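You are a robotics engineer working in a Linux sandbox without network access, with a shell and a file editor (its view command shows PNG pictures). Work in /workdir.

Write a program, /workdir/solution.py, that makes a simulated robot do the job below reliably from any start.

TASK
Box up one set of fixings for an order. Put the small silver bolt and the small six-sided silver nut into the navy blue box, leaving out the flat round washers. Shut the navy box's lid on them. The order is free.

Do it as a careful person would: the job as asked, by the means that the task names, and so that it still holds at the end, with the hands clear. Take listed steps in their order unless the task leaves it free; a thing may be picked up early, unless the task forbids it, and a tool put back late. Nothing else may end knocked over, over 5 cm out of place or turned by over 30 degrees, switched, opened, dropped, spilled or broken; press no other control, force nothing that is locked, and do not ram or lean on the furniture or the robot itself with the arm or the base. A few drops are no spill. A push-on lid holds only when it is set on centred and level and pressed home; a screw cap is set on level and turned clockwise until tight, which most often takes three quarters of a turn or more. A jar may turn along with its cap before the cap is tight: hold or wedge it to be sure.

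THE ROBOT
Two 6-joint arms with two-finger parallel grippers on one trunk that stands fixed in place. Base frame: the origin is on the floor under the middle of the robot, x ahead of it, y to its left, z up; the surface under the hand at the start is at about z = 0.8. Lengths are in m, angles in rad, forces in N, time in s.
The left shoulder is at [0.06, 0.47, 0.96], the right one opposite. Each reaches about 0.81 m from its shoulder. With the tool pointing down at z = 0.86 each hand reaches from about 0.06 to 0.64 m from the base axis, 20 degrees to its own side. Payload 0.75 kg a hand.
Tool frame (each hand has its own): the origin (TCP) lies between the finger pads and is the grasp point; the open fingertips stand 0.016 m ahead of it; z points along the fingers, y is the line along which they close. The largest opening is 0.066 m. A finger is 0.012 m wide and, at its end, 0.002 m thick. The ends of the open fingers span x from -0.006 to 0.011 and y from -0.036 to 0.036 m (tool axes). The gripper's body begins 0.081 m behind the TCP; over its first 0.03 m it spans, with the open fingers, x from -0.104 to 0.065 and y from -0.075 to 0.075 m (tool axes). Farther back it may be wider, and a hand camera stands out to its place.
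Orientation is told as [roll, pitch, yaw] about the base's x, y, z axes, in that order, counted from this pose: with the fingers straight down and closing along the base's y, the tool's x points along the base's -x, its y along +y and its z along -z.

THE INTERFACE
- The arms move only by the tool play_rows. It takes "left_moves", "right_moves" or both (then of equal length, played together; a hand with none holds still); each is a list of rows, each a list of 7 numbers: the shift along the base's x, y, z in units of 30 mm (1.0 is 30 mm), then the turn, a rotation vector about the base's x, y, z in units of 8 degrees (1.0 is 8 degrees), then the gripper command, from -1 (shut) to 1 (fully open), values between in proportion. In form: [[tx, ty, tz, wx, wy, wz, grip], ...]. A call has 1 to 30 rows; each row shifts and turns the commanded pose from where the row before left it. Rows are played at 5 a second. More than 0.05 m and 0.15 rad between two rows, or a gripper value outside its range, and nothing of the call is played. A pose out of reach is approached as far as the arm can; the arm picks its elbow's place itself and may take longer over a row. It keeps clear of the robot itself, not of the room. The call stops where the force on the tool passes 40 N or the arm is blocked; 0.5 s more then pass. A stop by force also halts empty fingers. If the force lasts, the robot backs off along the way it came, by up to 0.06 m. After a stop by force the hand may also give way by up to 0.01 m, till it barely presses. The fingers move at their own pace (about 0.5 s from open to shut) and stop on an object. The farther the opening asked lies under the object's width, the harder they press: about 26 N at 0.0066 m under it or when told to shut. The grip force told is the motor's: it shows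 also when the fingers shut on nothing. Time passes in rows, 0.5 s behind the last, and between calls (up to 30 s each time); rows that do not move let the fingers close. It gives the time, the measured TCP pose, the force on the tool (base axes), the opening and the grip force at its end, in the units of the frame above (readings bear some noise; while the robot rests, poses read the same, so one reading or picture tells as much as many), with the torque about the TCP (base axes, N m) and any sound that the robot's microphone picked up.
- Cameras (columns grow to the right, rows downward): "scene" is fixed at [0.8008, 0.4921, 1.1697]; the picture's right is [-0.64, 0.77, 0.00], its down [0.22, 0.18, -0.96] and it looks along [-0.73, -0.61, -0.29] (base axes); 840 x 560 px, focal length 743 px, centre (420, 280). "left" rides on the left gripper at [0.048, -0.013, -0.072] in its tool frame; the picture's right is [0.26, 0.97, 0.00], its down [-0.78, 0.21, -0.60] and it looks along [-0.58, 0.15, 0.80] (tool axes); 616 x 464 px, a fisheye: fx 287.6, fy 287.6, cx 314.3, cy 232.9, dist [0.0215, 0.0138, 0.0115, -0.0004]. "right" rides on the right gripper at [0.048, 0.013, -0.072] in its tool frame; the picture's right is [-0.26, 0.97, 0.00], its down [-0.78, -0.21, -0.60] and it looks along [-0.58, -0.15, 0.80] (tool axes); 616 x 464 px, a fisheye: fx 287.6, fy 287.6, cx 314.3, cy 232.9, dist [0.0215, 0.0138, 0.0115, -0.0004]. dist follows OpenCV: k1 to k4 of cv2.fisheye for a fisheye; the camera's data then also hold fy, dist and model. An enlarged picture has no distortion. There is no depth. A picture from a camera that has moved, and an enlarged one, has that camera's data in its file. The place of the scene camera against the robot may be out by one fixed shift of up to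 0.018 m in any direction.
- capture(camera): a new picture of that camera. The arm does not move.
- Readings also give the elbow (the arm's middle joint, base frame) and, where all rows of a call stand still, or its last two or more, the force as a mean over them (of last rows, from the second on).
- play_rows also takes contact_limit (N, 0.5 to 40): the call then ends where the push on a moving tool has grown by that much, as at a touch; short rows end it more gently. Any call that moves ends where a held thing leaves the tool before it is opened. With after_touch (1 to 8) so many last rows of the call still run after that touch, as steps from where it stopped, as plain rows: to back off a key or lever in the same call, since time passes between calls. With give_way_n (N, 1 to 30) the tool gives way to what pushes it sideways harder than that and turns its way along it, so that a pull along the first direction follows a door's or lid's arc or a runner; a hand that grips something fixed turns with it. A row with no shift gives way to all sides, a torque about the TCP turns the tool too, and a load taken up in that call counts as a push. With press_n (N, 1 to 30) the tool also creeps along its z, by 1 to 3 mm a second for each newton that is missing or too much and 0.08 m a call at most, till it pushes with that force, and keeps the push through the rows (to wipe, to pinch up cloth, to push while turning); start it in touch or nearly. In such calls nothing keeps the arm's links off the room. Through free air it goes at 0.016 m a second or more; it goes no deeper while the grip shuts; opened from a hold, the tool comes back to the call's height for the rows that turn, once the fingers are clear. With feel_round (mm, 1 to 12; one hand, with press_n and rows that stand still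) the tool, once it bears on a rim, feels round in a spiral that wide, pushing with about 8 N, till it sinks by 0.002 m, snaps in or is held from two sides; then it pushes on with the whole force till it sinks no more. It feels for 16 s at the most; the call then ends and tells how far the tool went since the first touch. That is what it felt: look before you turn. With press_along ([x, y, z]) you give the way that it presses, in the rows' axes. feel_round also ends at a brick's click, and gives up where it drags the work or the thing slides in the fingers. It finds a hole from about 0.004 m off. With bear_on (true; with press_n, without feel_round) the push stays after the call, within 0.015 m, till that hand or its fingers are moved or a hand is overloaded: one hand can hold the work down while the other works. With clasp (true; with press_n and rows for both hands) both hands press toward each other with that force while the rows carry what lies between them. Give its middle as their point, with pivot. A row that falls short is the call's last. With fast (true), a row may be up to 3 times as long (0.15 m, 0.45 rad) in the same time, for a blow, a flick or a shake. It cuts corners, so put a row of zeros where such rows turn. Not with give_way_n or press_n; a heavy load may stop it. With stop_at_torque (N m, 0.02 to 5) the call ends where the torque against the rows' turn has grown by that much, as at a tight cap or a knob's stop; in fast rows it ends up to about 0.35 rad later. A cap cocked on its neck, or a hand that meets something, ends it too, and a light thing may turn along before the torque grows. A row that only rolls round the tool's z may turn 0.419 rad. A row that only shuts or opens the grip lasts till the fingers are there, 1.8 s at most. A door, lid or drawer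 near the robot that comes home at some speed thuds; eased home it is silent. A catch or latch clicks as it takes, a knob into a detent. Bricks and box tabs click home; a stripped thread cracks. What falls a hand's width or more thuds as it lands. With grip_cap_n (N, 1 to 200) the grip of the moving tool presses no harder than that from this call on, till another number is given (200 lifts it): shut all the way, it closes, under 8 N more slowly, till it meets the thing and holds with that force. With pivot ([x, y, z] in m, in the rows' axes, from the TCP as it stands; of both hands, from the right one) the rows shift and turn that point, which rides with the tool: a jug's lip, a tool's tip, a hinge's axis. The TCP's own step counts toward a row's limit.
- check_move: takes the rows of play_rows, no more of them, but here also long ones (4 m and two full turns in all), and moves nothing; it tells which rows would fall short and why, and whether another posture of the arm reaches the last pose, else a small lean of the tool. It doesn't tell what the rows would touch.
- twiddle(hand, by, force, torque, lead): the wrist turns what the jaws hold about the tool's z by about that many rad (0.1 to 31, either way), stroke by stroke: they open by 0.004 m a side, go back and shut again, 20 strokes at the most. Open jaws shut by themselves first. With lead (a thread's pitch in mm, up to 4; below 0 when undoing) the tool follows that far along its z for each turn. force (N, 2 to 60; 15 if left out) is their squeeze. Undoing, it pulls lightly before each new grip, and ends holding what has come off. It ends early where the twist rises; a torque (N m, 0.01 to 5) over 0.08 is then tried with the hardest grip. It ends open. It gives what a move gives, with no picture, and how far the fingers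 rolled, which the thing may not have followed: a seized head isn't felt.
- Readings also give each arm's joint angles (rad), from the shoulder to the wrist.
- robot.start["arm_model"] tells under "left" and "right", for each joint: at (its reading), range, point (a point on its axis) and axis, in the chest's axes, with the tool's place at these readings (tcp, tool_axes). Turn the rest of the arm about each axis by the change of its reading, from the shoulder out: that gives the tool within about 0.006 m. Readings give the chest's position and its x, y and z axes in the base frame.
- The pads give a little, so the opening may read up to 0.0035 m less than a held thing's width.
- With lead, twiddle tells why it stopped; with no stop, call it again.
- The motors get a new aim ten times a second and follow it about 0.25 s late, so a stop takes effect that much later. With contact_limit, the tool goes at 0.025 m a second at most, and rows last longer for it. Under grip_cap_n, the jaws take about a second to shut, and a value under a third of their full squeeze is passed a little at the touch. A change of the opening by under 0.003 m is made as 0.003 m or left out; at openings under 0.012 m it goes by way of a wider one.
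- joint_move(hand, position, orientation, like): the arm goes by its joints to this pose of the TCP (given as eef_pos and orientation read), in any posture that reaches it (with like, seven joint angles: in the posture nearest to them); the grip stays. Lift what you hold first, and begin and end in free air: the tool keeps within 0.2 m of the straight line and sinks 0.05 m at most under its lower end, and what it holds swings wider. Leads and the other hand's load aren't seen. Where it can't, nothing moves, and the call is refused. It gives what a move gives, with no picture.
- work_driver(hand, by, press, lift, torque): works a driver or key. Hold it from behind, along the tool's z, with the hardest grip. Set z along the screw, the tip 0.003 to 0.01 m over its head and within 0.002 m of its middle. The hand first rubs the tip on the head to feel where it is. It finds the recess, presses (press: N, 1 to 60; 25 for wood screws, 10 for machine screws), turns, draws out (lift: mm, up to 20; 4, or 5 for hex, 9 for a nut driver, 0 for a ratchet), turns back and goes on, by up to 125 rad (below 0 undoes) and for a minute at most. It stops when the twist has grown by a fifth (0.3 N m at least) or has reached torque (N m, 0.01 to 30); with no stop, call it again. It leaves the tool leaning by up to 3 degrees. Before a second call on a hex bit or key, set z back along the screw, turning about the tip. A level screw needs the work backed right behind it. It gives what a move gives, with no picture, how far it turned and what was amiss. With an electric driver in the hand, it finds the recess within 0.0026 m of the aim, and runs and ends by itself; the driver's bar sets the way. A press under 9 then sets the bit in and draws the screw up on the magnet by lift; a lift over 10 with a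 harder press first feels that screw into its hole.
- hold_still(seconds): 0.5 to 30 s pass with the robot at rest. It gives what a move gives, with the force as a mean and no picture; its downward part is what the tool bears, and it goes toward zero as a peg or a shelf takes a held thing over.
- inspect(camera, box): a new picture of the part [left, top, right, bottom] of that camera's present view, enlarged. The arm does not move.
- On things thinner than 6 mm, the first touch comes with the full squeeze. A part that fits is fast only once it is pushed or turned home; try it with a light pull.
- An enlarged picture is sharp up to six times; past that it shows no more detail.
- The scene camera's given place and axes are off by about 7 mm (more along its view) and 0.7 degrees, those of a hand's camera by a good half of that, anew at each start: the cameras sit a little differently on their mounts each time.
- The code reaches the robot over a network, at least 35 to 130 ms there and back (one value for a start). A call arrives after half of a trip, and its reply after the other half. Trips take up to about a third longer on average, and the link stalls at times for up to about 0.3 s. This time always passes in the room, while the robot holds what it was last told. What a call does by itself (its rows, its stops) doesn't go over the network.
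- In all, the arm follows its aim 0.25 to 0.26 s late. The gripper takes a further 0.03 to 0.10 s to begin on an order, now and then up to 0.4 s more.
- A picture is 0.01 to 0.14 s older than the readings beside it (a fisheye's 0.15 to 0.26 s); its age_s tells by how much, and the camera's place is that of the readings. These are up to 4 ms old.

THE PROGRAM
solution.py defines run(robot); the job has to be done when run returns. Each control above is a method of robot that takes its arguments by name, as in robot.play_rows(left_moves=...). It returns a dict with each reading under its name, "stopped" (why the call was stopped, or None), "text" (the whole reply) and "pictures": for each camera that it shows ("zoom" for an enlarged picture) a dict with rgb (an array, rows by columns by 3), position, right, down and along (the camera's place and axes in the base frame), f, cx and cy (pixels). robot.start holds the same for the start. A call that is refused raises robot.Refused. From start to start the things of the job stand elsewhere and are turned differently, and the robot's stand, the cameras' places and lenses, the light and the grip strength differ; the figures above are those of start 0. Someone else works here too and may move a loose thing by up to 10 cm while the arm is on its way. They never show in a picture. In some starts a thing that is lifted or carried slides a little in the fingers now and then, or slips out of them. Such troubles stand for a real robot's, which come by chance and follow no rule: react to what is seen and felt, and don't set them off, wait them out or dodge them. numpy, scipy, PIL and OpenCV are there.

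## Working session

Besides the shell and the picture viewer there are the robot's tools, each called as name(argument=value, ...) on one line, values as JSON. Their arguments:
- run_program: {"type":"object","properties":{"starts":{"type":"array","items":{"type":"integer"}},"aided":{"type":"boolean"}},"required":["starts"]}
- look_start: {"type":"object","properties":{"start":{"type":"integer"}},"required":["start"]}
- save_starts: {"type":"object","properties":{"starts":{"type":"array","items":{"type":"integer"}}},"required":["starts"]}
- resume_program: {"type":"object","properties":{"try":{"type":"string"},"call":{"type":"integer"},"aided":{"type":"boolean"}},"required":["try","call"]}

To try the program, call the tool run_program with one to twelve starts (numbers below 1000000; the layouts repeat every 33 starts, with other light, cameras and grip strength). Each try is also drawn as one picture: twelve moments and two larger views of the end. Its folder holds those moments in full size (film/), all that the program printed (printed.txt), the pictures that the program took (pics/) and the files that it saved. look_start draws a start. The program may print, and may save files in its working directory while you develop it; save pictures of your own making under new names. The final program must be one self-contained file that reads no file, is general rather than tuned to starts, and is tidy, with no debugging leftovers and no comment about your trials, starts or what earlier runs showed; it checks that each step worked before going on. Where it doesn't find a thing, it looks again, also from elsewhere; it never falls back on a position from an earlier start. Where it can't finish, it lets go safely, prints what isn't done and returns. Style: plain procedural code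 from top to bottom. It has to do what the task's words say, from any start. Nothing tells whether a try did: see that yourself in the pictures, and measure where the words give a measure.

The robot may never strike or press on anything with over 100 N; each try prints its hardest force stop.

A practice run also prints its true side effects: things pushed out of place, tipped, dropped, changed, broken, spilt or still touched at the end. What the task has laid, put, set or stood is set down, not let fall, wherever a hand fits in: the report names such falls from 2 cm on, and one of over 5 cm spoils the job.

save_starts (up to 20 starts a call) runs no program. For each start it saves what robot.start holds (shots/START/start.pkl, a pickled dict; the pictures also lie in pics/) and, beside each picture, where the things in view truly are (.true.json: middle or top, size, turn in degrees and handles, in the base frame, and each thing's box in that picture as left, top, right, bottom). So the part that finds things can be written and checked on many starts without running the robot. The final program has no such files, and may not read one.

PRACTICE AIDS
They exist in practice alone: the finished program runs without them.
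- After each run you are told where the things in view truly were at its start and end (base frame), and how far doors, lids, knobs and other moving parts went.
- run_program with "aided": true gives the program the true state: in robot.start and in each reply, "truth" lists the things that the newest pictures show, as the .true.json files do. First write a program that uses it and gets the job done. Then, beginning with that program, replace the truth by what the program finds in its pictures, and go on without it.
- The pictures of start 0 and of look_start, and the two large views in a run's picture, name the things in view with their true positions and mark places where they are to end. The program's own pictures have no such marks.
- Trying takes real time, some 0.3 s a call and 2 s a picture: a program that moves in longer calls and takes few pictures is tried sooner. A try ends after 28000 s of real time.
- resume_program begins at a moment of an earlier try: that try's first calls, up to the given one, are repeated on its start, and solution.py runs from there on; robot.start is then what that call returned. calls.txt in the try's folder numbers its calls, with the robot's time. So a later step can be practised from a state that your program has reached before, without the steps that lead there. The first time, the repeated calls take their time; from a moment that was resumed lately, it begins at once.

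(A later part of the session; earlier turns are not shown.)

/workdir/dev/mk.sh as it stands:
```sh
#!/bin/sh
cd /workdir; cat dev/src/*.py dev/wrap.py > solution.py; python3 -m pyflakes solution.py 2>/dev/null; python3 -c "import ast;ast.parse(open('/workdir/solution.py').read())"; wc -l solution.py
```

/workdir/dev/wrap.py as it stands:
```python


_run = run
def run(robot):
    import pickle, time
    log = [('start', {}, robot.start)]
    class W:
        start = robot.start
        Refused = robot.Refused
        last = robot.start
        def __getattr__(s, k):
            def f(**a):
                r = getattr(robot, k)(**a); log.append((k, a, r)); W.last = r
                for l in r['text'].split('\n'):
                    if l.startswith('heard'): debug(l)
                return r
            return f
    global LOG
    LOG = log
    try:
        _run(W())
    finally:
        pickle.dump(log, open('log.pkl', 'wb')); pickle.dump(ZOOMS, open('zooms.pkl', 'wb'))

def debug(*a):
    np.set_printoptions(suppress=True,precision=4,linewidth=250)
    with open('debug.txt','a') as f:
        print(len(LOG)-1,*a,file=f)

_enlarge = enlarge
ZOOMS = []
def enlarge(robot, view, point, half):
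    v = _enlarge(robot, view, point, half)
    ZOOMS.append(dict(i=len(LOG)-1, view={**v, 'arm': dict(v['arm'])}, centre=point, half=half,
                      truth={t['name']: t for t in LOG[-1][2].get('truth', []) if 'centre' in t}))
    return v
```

resume_program(try="024_start20", call=152, aided=true)

```text
start 20: the program ran to its end; ended at 250 s after 0 calls; force stops 0; side effects: none; picture: runs/025_start20/film.png
truly, at the start (base frame, m): bolt middle [0.4, 0.04, 0.804], turned -90.0 degrees; navy box top [0.312, -0.17, 0.803], turned -72.0 degrees; nut middle [0.335, -0.016, 0.802], turned -168.0 degrees; navy box lid middle [0.371, -0.151, 0.882], turned to 110.0 degrees (shut 0.0, open 150.0); navy box middle [0.312, -0.17, 0.818], turned -72.0 degrees; cardboard offcut middle [0.525, -0.4, 0.801], turned -80.0 degrees; cardboard offcut middle [0.586, -0.402, 0.801], turned 15.0 degrees; box long tuck flap B middle [0.62, 0.167, 0.83], turned to 90.0 degrees (shut 90.0, open 0.0); washer middle [0.593, 0.197, 0.801], turned -90.0 degrees; box side wall B middle [0.663, 0.118, 0.826], turned to 88.0 degrees (shut 90.0, open 0.0); box front wall middle [0.619, 0.234, 0.829], turned to 90.0 degrees (shut 90.0, open 0.0); box inner wall middle [0.626, 0.234, 0.83], turned to 180.0 degrees (shut 180.0, open 0.0); parcel scale tare button middle [0.519, -0.575, 0.819], slid to -0.0 (shut 0.0, open 0.002); small zip bag middle [0.642, -0.183, 0.81], its own corners [[0.617, -0.232, 0.81], [0.676, -0.226, 0.811], [0.667, -0.136, 0.81], [0.608, -0.142, 0.809]], 100% lying open; small zip bag middle [0.642, -0.176, 0.807], its own corners [[0.615, -0.224, 0.807], [0.675, -0.22, 0.808], [0.669, -0.131, 0.808], [0.609, -0.135, 0.807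]], 100% lying open; small zip bag middle [0.655, -0.137, 0.806], its own corners [[0.625, -0.183, 0.806], [0.685, -0.183, 0.806], [0.685, -0.093, 0.804], [0.626, -0.093, 0.805]], 100% lying open
truly, at the end (base frame, m): bolt middle [0.295, -0.144, 0.809], turned -63.0 degrees; navy box top [0.312, -0.17, 0.803], turned -72.0 degrees; nut middle [0.33, -0.188, 0.806], turned 157.0 degrees; navy box lid middle [0.311, -0.17, 0.846], turned to 10.6 degrees (shut 0.0, open 150.0); navy box middle [0.312, -0.17, 0.818], turned -72.0 degrees; second blank lid tab middle [0.484, 0.567, 0.963], turned to -0.0 degrees (shut 90.0, open 0.0); third blank lid tab middle [0.484, 0.566, 0.96], turned to -0.0 degrees (shut 90.0, open 0.0); top blank lid tab middle [0.485, 0.571, 0.967], turned to 2.0 degrees (shut 90.0, open 0.0); second blank lid middle [0.542, 0.569, 0.963], turned to 0.1 degrees (shut 90.0, open 0.0); third blank lid middle [0.542, 0.568, 0.959], turned to -0.0 degrees (shut 90.0, open 0.0); top blank lid middle [0.543, 0.573, 0.966], turned to -0.2 degrees (shut 90.0, open 0.0); cardboard offcut middle [0.525, -0.4, 0.801], turned -80.0 degrees; second blank short tuck flap A middle [0.623, 0.434, 0.963], turned to -0.0 degrees (shut 90.0, open 0.0); top blank short tuck flap A middle [0.625, 0.439, 0.967], turned to 2.5 degrees (shut 90.0, open 0.0); third blank short tuck flap A middle [0.625, 0.434, 0.959], turned to 0.0 degrees (shut 90.0, open 0.0); small zip bag middle [0.642, -0.183, 0.81], its own corners [[0.617, -0.232, 0.81], [0.676, -0.226, 0.811], [0.667, -0.136, 0.81], [0.608, -0.142, 0.809]], 100% lying open
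truly, parts that move: navy box lid turns from 0 (shut) to 150 (open) degrees: 110 at the start, 10.6 to 110 on the way, 10.6 at the end; box long tuck flap B turns from 90 (shut) to 0 (open) degrees: 90 at the start, 90 to 90 on the way, 90 at the end; box side wall B turns from 90 (shut) to 0 (open) degrees: 88 at the start, 88 to 88 on the way, 88 at the end; box front wall turns from 90 (shut) to 0 (open) degrees: 90 at the start, 90 to 90 on the way, 90 at the end; box inner wall turns from 180 (shut) to 0 (open) degrees: 180 at the start, 180 to 180 on the way, 180 at the end; parcel scale tare button slides from 0 (shut) to 2 (open) mm: -0 at the start, -0 to -0 on the way, -0 at the end; box lid flap B turns from 90 (shut) to 0 (open) degrees: 47 at the start, 47 to 47 on the way, 47 at the end; box short tuck flap B turns from 90 (shut) to 0 (open) degrees: -3 at the start, -3 to -3 on the way, -3 at the end
['right_eef_pos: [0.2881, -0.179, 0.8699]', 'right_wrist_force: [5.4, 5.6, 2.9]']
[('bolt', [0.295, -0.144, 0.809]), ('nut', [0.33, -0.188, 0.806]), ('navy box lid', [0.311, -0.17, 0.846])]
```

resume_program(try="024_start20", call=160, aided=true)

```text
start 20: the program ran to its end; ended at 259 s after 0 calls; force stops 0; side effects: navy box lid is still touched; picture: runs/026_start20/film.png
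truly, at the start (base frame, m): bolt middle [0.4, 0.04, 0.804], turned -90.0 degrees; navy box top [0.312, -0.17, 0.803], turned -72.0 degrees; nut middle [0.335, -0.016, 0.802], turned -168.0 degrees; navy box lid middle [0.371, -0.151, 0.882], turned to 110.0 degrees (shut 0.0, open 150.0); navy box middle [0.312, -0.17, 0.818], turned -72.0 degrees; cardboard offcut middle [0.525, -0.4, 0.801], turned -80.0 degrees; cardboard offcut middle [0.586, -0.402, 0.801], turned 15.0 degrees; box long tuck flap B middle [0.62, 0.167, 0.83], turned to 90.0 degrees (shut 90.0, open 0.0); washer middle [0.593, 0.197, 0.801], turned -90.0 degrees; box side wall B middle [0.663, 0.118, 0.826], turned to 88.0 degrees (shut 90.0, open 0.0); box front wall middle [0.619, 0.234, 0.829], turned to 90.0 degrees (shut 90.0, open 0.0); box inner wall middle [0.626, 0.234, 0.83], turned to 180.0 degrees (shut 180.0, open 0.0); parcel scale tare button middle [0.519, -0.575, 0.819], slid to -0.0 (shut 0.0, open 0.002); small zip bag middle [0.642, -0.183, 0.81], its own corners [[0.617, -0.232, 0.81], [0.676, -0.226, 0.811], [0.667, -0.136, 0.81], [0.608, -0.142, 0.809]], 100% lying open; small zip bag middle [0.642, -0.176, 0.807], its own corners [[0.615, -0.224, 0.807], [0.675, -0.22, 0.808], [0.669, -0.131, 0.808], [0.609, -0.135, 0.807]], 100% lying open; small zip bag middle [0.655, -0.137, 0.806], its own corners [[0.625, -0.183, 0.806], [0.685, -0.183, 0.806], [0.685, -0.093, 0.804], [0.626, -0.093, 0.805]], 100% lying open
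truly, at the end (base frame, m): navy box top [0.312, -0.17, 0.803], turned -72.0 degrees; navy box lid middle [0.31, -0.17, 0.837], turned to -0.0 degrees (shut 0.0, open 150.0); navy box middle [0.312, -0.17, 0.818], turned -72.0 degrees; second blank lid tab middle [0.484, 0.567, 0.963], turned to -0.0 degrees (shut 90.0, open 0.0); third blank lid tab middle [0.484, 0.566, 0.96], turned to -0.0 degrees (shut 90.0, open 0.0); top blank lid tab middle [0.485, 0.571, 0.967], turned to 2.0 degrees (shut 90.0, open 0.0); second blank lid flap A middle [0.547, 0.439, 0.963], turned to 0.0 degrees (shut 90.0, open 0.0); top blank lid flap A middle [0.549, 0.443, 0.967], turned to 3.0 degrees (shut 90.0, open 0.0); third blank lid flap A middle [0.549, 0.438, 0.959], turned to 0.0 degrees (shut 90.0, open 0.0); second blank lid middle [0.542, 0.569, 0.963], turned to 0.1 degrees (shut 90.0, open 0.0); third blank lid middle [0.542, 0.568, 0.959], turned to -0.0 degrees (shut 90.0, open 0.0); top blank lid middle [0.543, 0.573, 0.966], turned to -0.2 degrees (shut 90.0, open 0.0); cardboard offcut middle [0.525, -0.4, 0.801], turned -80.0 degrees; second blank short tuck flap A middle [0.623, 0.434, 0.963], turned to -0.0 degrees (shut 90.0, open 0.0); top blank short tuck flap A middle [0.625, 0.439, 0.967], turned to 2.5 degrees (shut 90.0, open 0.0); small zip bag middle [0.642, -0.183, 0.81], its own corners [[0.617, -0.232, 0.81], [0.676, -0.226, 0.811], [0.667, -0.136, 0.81], [0.608, -0.142, 0.809]], 100% lying open
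truly, parts that move: navy box lid turns from 0 (shut) to 150 (open) degrees: 110 at the start, -0 to 110 on the way, -0 at the end; box long tuck flap B turns from 90 (shut) to 0 (open) degrees: 90 at the start, 90 to 90 on the way, 90 at the end; box side wall B turns from 90 (shut) to 0 (open) degrees: 88 at the start, 88 to 88 on the way, 88 at the end; box front wall turns from 90 (shut) to 0 (open) degrees: 90 at the start, 90 to 90 on the way, 90 at the end; box inner wall turns from 180 (shut) to 0 (open) degrees: 180 at the start, 180 to 180 on the way, 180 at the end; parcel scale tare button slides from 0 (shut) to 2 (open) mm: -0 at the start, -0 to -0 on the way, -0 at the end; second blank lid tab turns from 90 (shut) to 0 (open) degrees: -0 at the start, -0 to -0 on the way, -0 at the end; third blank lid tab turns from 90 (shut) to 0 (open) degrees: -0 at the start, -0 to -0 on the way, -0 at the end
['right_eef_pos: [0.284, -0.1758, 0.8549]', 'right_wrist_force: [-3.0, -1.9, 19.7]']
[('bolt', [0.296, -0.143, 0.809]), ('navy box lid', [0.31, -0.17, 0.837])]
```

```bash
cd /workdir; cat > solution.py <<'EOF'
def run(robot):
    def show(tag, r):
        print(tag, r.get("right_wrist_force"), [(t["name"], t["centre"]) for t in r.get("truth", []) if t["name"] in ("nut", "bolt") and "centre" in t])
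    for c in ("scene", "left", "right"):
        show(c, robot.capture(camera=c))
    show("l", robot.play_rows(left_moves=[[0, -0.9, -0.2, 0, 0, 0, 1]] * 12))
    show("left", robot.capture(camera="left"))
    show("hold", robot.hold_still(seconds=1))
    for k in range(3):
        show("up", robot.play_rows(right_moves=[[0, 0, 0.25, 0, 0, 0, -0.58]] * 2))
        show("left", robot.capture(camera="left"))
EOF
```

```text
(no output)
```

resume_program(try="024_start20", call=160, aided=true)

```text
start 20: the program ran to its end; ended at 267 s after 12 calls; force stops 0; side effects: none; picture: runs/027_start20/film.png
truly, at the start (base frame, m): bolt middle [0.4, 0.04, 0.804], turned -90.0 degrees; navy box top [0.312, -0.17, 0.803], turned -72.0 degrees; nut middle [0.335, -0.016, 0.802], turned -168.0 degrees; navy box lid middle [0.371, -0.151, 0.882], turned to 110.0 degrees (shut 0.0, open 150.0); navy box middle [0.312, -0.17, 0.818], turned -72.0 degrees; cardboard offcut middle [0.525, -0.4, 0.801], turned -80.0 degrees; cardboard offcut middle [0.586, -0.402, 0.801], turned 15.0 degrees; box long tuck flap B middle [0.62, 0.167, 0.83], turned to 90.0 degrees (shut 90.0, open 0.0); washer middle [0.593, 0.197, 0.801], turned -90.0 degrees; box side wall B middle [0.663, 0.118, 0.826], turned to 88.0 degrees (shut 90.0, open 0.0); box front wall middle [0.619, 0.234, 0.829], turned to 90.0 degrees (shut 90.0, open 0.0); box inner wall middle [0.626, 0.234, 0.83], turned to 180.0 degrees (shut 180.0, open 0.0); parcel scale tare button middle [0.519, -0.575, 0.819], slid to -0.0 (shut 0.0, open 0.002); small zip bag middle [0.642, -0.183, 0.81], its own corners [[0.617, -0.232, 0.81], [0.676, -0.226, 0.811], [0.667, -0.136, 0.81], [0.608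, -0.142, 0.809]], 100% lying open; small zip bag middle [0.642, -0.176, 0.807], its own corners [[0.615, -0.224, 0.807], [0.675, -0.22, 0.808], [0.669, -0.131, 0.808], [0.609, -0.135, 0.807]], 100% lying open; small zip bag middle [0.655, -0.137, 0.806], its own corners [[0.625, -0.183, 0.806], [0.685, -0.183, 0.806], [0.685, -0.093, 0.804], [0.626, -0.093, 0.805]], 100% lying open
truly, at the end (base frame, m): navy box top [0.311, -0.171, 0.803], turned -72.0 degrees; navy box lid middle [0.309, -0.172, 0.837], turned to -0.0 degrees (shut 0.0, open 150.0); navy box middle [0.311, -0.171, 0.818], turned -72.0 degrees; cardboard offcut middle [0.525, -0.4, 0.801], turned -80.0 degrees; small zip bag middle [0.642, -0.183, 0.81], its own corners [[0.617, -0.232, 0.81], [0.676, -0.226, 0.811], [0.667, -0.136, 0.81], [0.608, -0.142, 0.809]], 100% lying open; small zip bag middle [0.642, -0.176, 0.807], its own corners [[0.615, -0.224, 0.807], [0.675, -0.22, 0.808], [0.669, -0.131, 0.808], [0.609, -0.135, 0.807]], 100% lying open; small zip bag middle [0.642, -0.169, 0.805], its own corners [[0.609, -0.214, 0.805], [0.669, -0.218, 0.806], [0.675, -0.128, 0.805], [0.615, -0.124, 0.805]], 100% lying open; small zip bag middle [0.642, -0.163, 0.804], its own corners [[0.616, -0.212, 0.803], [0.676, -0.207, 0.803], [0.668, -0.117, 0.804], [0.609, -0.122, 0.804]], 100% lying open; small zip bag middle [0.642, -0.156, 0.802], its own corners [[0.612, -0.203, 0.802], [0.672, -0.203, 0.802], [0.672, -0.113, 0.803], [0.612, -0.113, 0.803]], 100% lying open; washer middle [0.593, 0.197, 0.801], turned -90.0 degrees; uppermost zip bag middle [0.655, -0.169, 0.814], its own corners [[0.629, -0.218, 0.816], [0.689, -0.213, 0.816], [0.681, -0.123, 0.812], [0.621, -0.129, 0.812]], 100%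 lying open; small zip bag middle [0.655, -0.15, 0.811], its own corners [[0.626, -0.197, 0.812], [0.686, -0.195, 0.813], [0.684, -0.105, 0.809], [0.624, -0.107, 0.809]], 100% lying open; box long tuck flap B middle [0.62, 0.167, 0.83], turned to 90.0 degrees (shut 90.0, open 0.0); small zip bag middle [0.655, -0.182, 0.804], its own corners [[0.63, -0.232, 0.803], [0.69, -0.225, 0.804], [0.68, -0.136, 0.804], [0.62, -0.143, 0.804]], 100% lying open; small zip bag middle [0.655, -0.143, 0.808], its own corners [[0.623, -0.188, 0.808], [0.683, -0.191, 0.808], [0.687, -0.101, 0.807], [0.627, -0.098, 0.807]], 100% lying open; small zip bag middle [0.655, -0.137, 0.806], its own corners [[0.625, -0.183, 0.806], [0.685, -0.183, 0.806], [0.685, -0.093, 0.804], [0.626, -0.093, 0.805]], 100% lying open
truly, parts that move: navy box lid turns from 0 (shut) to 150 (open) degrees: 110 at the start, -0 to 110 on the way, -0 at the end; box long tuck flap B turns from 90 (shut) to 0 (open) degrees: 90 at the start, 90 to 90 on the way, 90 at the end; box side wall B turns from 90 (shut) to 0 (open) degrees: 88 at the start, 88 to 88 on the way, 88 at the end; box front wall turns from 90 (shut) to 0 (open) degrees: 90 at the start, 90 to 90 on the way, 90 at the end; box inner wall turns from 180 (shut) to 0 (open) degrees: 180 at the start, 180 to 180 on the way, 180 at the end; parcel scale tare button slides from 0 (shut) to 2 (open) mm: -0 at the start, -0 to -0 on the way, -0 at the end; second blank lid tab turns from 90 (shut) to 0 (open) degrees: -0 at the start, -0 to -0 on the way, -0 at the end; third blank lid tab turns from 90 (shut) to 0 (open) degrees: -0 at the start, -0 to -0 on the way, -0 at the end
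scene None []
left None []
right None []
l [-3.7, -2.8, 19.2] []
left None []
hold [-4.0, -2.9, 20.4] []
up [-4.8, -5.7, -2.1] []
left None []
up [-1.3, -1.4, -9.9] []
left None []
up [-1.1, 0.0, -9.9] []
left None []
```

```bash
cd /workdir; cat > solution.py <<'EOF'
def run(robot):
    def show(tag, r):
        print(tag, r["right_eef_pos"], r["right_wrist_force"], [t["centre"] for t in r.get("truth", []) if t["name"] in ("nut", "navy box lid") and "centre" in t], [l for l in r["text"].split("\n") if l.startswith("heard")])
        return r["right_wrist_force"][2]
    g = 2 * 0.014 / 0.066 - 1
    for k in range(20):
        if show("dn", robot.play_rows(right_moves=[[-0.01, 0.005, -0.067, 0, 0, 0, g]] * (3 if k < 3 else 1) + [[0] * 6 + [g]])) > 17:
            break
    show("up", robot.play_rows(right_moves=[[0, 0, 0.25, 0, 0, 0, g]] * 5 + [[0] * 6 + [g]]))
    show("up", robot.play_rows(right_moves=[[0, 0, 0.58, 0, 0, 0, g]] * 7 + [[0] * 6 + [g]]))
    for k in range(3):
        show("hold", robot.hold_still(seconds=12))
EOF
```

```text
(no output)
```

resume_program(try="024_start20", call=152, aided=true)

```text
start 20: the program ran to its end; ended at 299 s after 11 calls; force stops 0; side effects: none; picture: runs/028_start20/film.png
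truly, at the start (base frame, m): bolt middle [0.4, 0.04, 0.804], turned -90.0 degrees; navy box top [0.312, -0.17, 0.803], turned -72.0 degrees; nut middle [0.335, -0.016, 0.802], turned -168.0 degrees; navy box lid middle [0.371, -0.151, 0.882], turned to 110.0 degrees (shut 0.0, open 150.0); navy box middle [0.312, -0.17, 0.818], turned -72.0 degrees; cardboard offcut middle [0.525, -0.4, 0.801], turned -80.0 degrees; cardboard offcut middle [0.586, -0.402, 0.801], turned 15.0 degrees; box long tuck flap B middle [0.62, 0.167, 0.83], turned to 90.0 degrees (shut 90.0, open 0.0); washer middle [0.593, 0.197, 0.801], turned -90.0 degrees; box side wall B middle [0.663, 0.118, 0.826], turned to 88.0 degrees (shut 90.0, open 0.0); box front wall middle [0.619, 0.234, 0.829], turned to 90.0 degrees (shut 90.0, open 0.0); box inner wall middle [0.626, 0.234, 0.83], turned to 180.0 degrees (shut 180.0, open 0.0); parcel scale tare button middle [0.519, -0.575, 0.819], slid to -0.0 (shut 0.0, open 0.002); small zip bag middle [0.642, -0.183, 0.81], its own corners [[0.617, -0.232, 0.81], [0.676, -0.226, 0.811], [0.667, -0.136, 0.81], [0.608, -0.142, 0.809]], 100% lying open; small zip bag middle [0.642, -0.176, 0.807], its own corners [[0.615, -0.224, 0.807], [0.675, -0.22, 0.808], [0.669, -0.131, 0.808], [0.609, -0.135, 0.807]], 100% lying open; small zip bag middle [0.655, -0.137, 0.806], its own corners [[0.625, -0.183, 0.806], [0.685, -0.183, 0.806], [0.685, -0.093, 0.804], [0.626, -0.093, 0.805]], 100% lying open
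truly, at the end (base frame, m): navy box top [0.311, -0.171, 0.803], turned -72.0 degrees; navy box lid middle [0.309, -0.172, 0.837], turned to -0.0 degrees (shut 0.0, open 150.0); navy box middle [0.311, -0.171, 0.818], turned -72.0 degrees; second blank lid tab middle [0.484, 0.567, 0.963], turned to -0.0 degrees (shut 90.0, open 0.0); third blank lid tab middle [0.484, 0.566, 0.96], turned to -0.0 degrees (shut 90.0, open 0.0); top blank lid tab middle [0.485, 0.571, 0.967], turned to 2.0 degrees (shut 90.0, open 0.0); second blank lid flap A middle [0.547, 0.439, 0.963], turned to 0.0 degrees (shut 90.0, open 0.0); top blank lid flap A middle [0.549, 0.443, 0.967], turned to 3.0 degrees (shut 90.0, open 0.0); third blank lid flap A middle [0.549, 0.438, 0.959], turned to 0.0 degrees (shut 90.0, open 0.0); second blank lid middle [0.542, 0.569, 0.963], turned to 0.1 degrees (shut 90.0, open 0.0); third blank lid middle [0.542, 0.568, 0.959], turned to -0.0 degrees (shut 90.0, open 0.0); top blank lid middle [0.543, 0.573, 0.966], turned to -0.2 degrees (shut 90.0, open 0.0); second blank short tuck flap A middle [0.623, 0.434, 0.963], turned to -0.0 degrees (shut 90.0, open 0.0); top blank short tuck flap A middle [0.625, 0.439, 0.967], turned to 2.5 degrees (shut 90.0, open 0.0); third blank short tuck flap A middle [0.625, 0.434, 0.959], turned to 0.0 degrees (shut 90.0, open 0.0); second blank back wall middle [0.615, 0.57, 0.963], turned to -0.1 degrees (shut 90.0, open 0.0)
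truly, parts that move: navy box lid turns from 0 (shut) to 150 (open) degrees: 110 at the start, -0 to 110 on the way, -0 at the end; box long tuck flap B turns from 90 (shut) to 0 (open) degrees: 90 at the start, 90 to 90 on the way, 90 at the end; box side wall B turns from 90 (shut) to 0 (open) degrees: 88 at the start, 88 to 88 on the way, 88 at the end; box front wall turns from 90 (shut) to 0 (open) degrees: 90 at the start, 90 to 90 on the way, 90 at the end; box inner wall turns from 180 (shut) to 0 (open) degrees: 180 at the start, 180 to 180 on the way, 180 at the end; parcel scale tare button slides from 0 (shut) to 2 (open) mm: -0 at the start, -0 to -0 on the way, -0 at the end; second blank lid tab turns from 90 (shut) to 0 (open) degrees: -0 at the start, -0 to -0 on the way, -0 at the end; third blank lid tab turns from 90 (shut) to 0 (open) degrees: -0 at the start, -0 to -0 on the way, -0 at the end
dn [0.2873, -0.1777, 0.8673] [1.4, 1.1, 6.1] [[0.311, -0.17, 0.845]] []
dn [0.2859, -0.1782, 0.862] [3.9, 1.2, 6.3] [[0.31, -0.171, 0.841]] []
dn [0.2854, -0.1782, 0.856] [2.6, 1.6, 6.3] [[0.31, -0.171, 0.838]] []
dn [0.2852, -0.1775, 0.8546] [1.8, 1.2, 10.9] [[0.31, -0.171, 0.837]] []
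dn [0.2852, -0.1773, 0.8545] [2.0, -0.4, 15.1] [[0.31, -0.171, 0.837]] []
dn [0.2853, -0.1773, 0.8544] [3.9, 2.0, 19.7] [[0.31, -0.17, 0.837]] []
up [0.2795, -0.1825, 0.8723] [0.1, -0.2, -9.4] [[0.309, -0.172, 0.837]] []
up [0.2829, -0.1771, 0.9938] [1.4, -0.3, -9.1] [[0.309, -0.172, 0.837]] []
hold [0.2829, -0.1771, 0.9939] [1.1, -0.9, -7.4] [[0.309, -0.172, 0.837]] []
hold [0.2829, -0.1771, 0.9939] [0.8, 0.5, -7.7] [[0.309, -0.172, 0.837]] []
hold [0.2829, -0.1771, 0.994] [1.1, 1.0, -8.0] [[0.309, -0.172, 0.837]] []
```

```bash
cd /workdir; dev/mk.sh
```

```text
1261 solution.py
```

run_program(starts=[20,53], aided=true)

```text
start 20: the program ran to its end; ended at 292 s after 175 calls; force stops 0; side effects: none; picture: runs/029_start20/film.png
truly, at the start (base frame, m): bolt middle [0.4, 0.04, 0.804], turned -90.0 degrees; navy box top [0.312, -0.17, 0.803], turned -72.0 degrees; nut middle [0.335, -0.016, 0.802], turned -168.0 degrees; navy box lid middle [0.371, -0.151, 0.882], turned to 110.0 degrees (shut 0.0, open 150.0); navy box middle [0.312, -0.17, 0.818], turned -72.0 degrees; cardboard offcut middle [0.525, -0.4, 0.801], turned -80.0 degrees; cardboard offcut middle [0.586, -0.402, 0.801], turned 15.0 degrees; box long tuck flap B middle [0.62, 0.167, 0.83], turned to 90.0 degrees (shut 90.0, open 0.0); washer middle [0.593, 0.197, 0.801], turned -90.0 degrees; box side wall B middle [0.663, 0.118, 0.826], turned to 88.0 degrees (shut 90.0, open 0.0); box front wall middle [0.619, 0.234, 0.829], turned to 90.0 degrees (shut 90.0, open 0.0); box inner wall middle [0.626, 0.234, 0.83], turned to 180.0 degrees (shut 180.0, open 0.0); parcel scale tare button middle [0.519, -0.575, 0.819], slid to -0.0 (shut 0.0, open 0.002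); small zip bag middle [0.642, -0.183, 0.81], its own corners [[0.617, -0.232, 0.81], [0.676, -0.226, 0.811], [0.667, -0.136, 0.81], [0.608, -0.142, 0.809]], 100% lying open; small zip bag middle [0.642, -0.176, 0.807], its own corners [[0.615, -0.224, 0.807], [0.675, -0.22, 0.808], [0.669, -0.131, 0.808], [0.609, -0.135, 0.807]], 100% lying open; small zip bag middle [0.655, -0.137, 0.806], its own corners [[0.625, -0.183, 0.806], [0.685, -0.183, 0.806], [0.685, -0.093, 0.804], [0.626, -0.093, 0.805]], 100% lying open
truly, at the end (base frame, m): bolt middle [0.299, -0.147, 0.809], turned -63.0 degrees; navy box top [0.311, -0.171, 0.803], turned -72.0 degrees; nut middle [0.331, -0.191, 0.806], turned 163.0 degrees; navy box lid middle [0.309, -0.172, 0.837], turned to -0.0 degrees (shut 0.0, open 150.0); cardboard offcut middle [0.525, -0.4, 0.801], turned -80.0 degrees; navy box middle [0.311, -0.171, 0.818], turned -72.0 degrees; parcel scale tare button middle [0.519, -0.575, 0.819], slid to -0.0 (shut 0.0, open 0.002); cardboard offcut middle [0.586, -0.402, 0.801], turned 15.0 degrees; parcel scale middle [0.605, -0.52, 0.809], turned -90.0 degrees; box front wall middle [0.619, 0.234, 0.829], turned to 90.0 degrees (shut 90.0, open 0.0); box inner wall middle [0.626, 0.234, 0.83], turned to 180.0 degrees (shut 180.0, open 0.0)
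truly, parts that move: navy box lid turns from 0 (shut) to 150 (open) degrees: 110 at the start, -0 to 110 on the way, -0 at the end; box long tuck flap B turns from 90 (shut) to 0 (open) degrees: 90 at the start, 90 to 90 on the way, 90 at the end; box side wall B turns from 90 (shut) to 0 (open) degrees: 88 at the start, 88 to 88 on the way, 88 at the end; box front wall turns from 90 (shut) to 0 (open) degrees: 90 at the start, 90 to 90 on the way, 90 at the end; box inner wall turns from 180 (shut) to 0 (open) degrees: 180 at the start, 180 to 180 on the way, 180 at the end; parcel scale tare button slides from 0 (shut) to 2 (open) mm: -0 at the start, -0 to -0 on the way, -0 at the end; second blank lid flap A turns from 90 (shut) to 0 (open) degrees: 0 at the start, 0 to 0 on the way, 0 at the end; third blank lid flap A turns from 90 (shut) to 0 (open) degrees: 0 at the start, 0 to 0 on the way, 0 at the end
The bolt and the nut are in the navy box, and its lid is shut.

start 53: the program ran to its end; ended at 247 s after 161 calls; force stops 0; side effects: none; picture: runs/029_start53/film.png
truly, at the start (base frame, m): bolt middle [0.4, 0.04, 0.804], turned -90.0 degrees; navy box top [0.312, -0.17, 0.803], turned -72.0 degrees; nut middle [0.335, -0.016, 0.802], turned -168.0 degrees; navy box lid middle [0.371, -0.151, 0.882], turned to 110.0 degrees (shut 0.0, open 150.0); navy box middle [0.312, -0.17, 0.818], turned -72.0 degrees; cardboard offcut middle [0.525, -0.4, 0.801], turned -80.0 degrees; parcel scale tare button middle [0.519, -0.575, 0.819], slid to -0.0 (shut 0.0, open 0.002); cardboard offcut middle [0.585, -0.402, 0.801], turned 15.0 degrees; parcel scale middle [0.605, -0.52, 0.809], turned -90.0 degrees; packing slip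 middle [0.535, -0.695, 0.8], turned -87.0 degrees; washer middle [0.593, 0.197, 0.801], turned -90.0 degrees
truly, at the end (base frame, m): bolt middle [0.294, -0.144, 0.809], turned -72.0 degrees; navy box top [0.31, -0.172, 0.803], turned -72.0 degrees; nut middle [0.329, -0.189, 0.806], turned 165.0 degrees; navy box lid middle [0.308, -0.173, 0.837], turned to -0.0 degrees (shut 0.0, open 150.0); navy box middle [0.31, -0.172, 0.818], turned -72.0 degrees; cardboard offcut middle [0.525, -0.4, 0.801], turned -80.0 degrees; parcel scale tare button middle [0.519, -0.575, 0.819], slid to -0.0 (shut 0.0, open 0.002); cardboard offcut middle [0.585, -0.402, 0.801], turned 15.0 degrees; parcel scale middle [0.605, -0.52, 0.809], turned -90.0 degrees; box front wall middle [0.619, 0.234, 0.829], turned to 90.0 degrees (shut 90.0, open 0.0); box inner wall middle [0.626, 0.233, 0.83], turned to 180.0 degrees (shut 180.0, open 0.0)
truly, parts that move: navy box lid turns from 0 (shut) to 150 (open) degrees: 110 at the start, -0 to 110 on the way, -0 at the end; parcel scale tare button slides from 0 (shut) to 2 (open) mm: -0 at the start, -0 to -0 on the way, -0 at the end; box long tuck flap B turns from 90 (shut) to 0 (open) degrees: 90 at the start, 90 to 90 on the way, 90 at the end; box front wall turns from 90 (shut) to 0 (open) degrees: 90 at the start, 90 to 90 on the way, 90 at the end; box inner wall turns from 180 (shut) to 0 (open) degrees: 180 at the start, 180 to 180 on the way, 180 at the end; box side wall B turns from 90 (shut) to 0 (open) degrees: 88 at the start, 88 to 88 on the way, 88 at the end; second blank lid flap A turns from 90 (shut) to 0 (open) degrees: 0 at the start, 0 to 0 on the way, 0 at the end; third blank lid flap A turns from 90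 (shut) to 0 (open) degrees: 0 at the start, 0 to 0 on the way, 0 at the end
The bolt and the nut are in the navy box, and its lid is shut.
```

```bash
cd /workdir; python3 dev/final.py; cmp solution.py dev/final_v1.py && echo same
```

```text
unused top {'run'}
undefined in run {'trouble'}
1213 lines; longest 116 False
same
```

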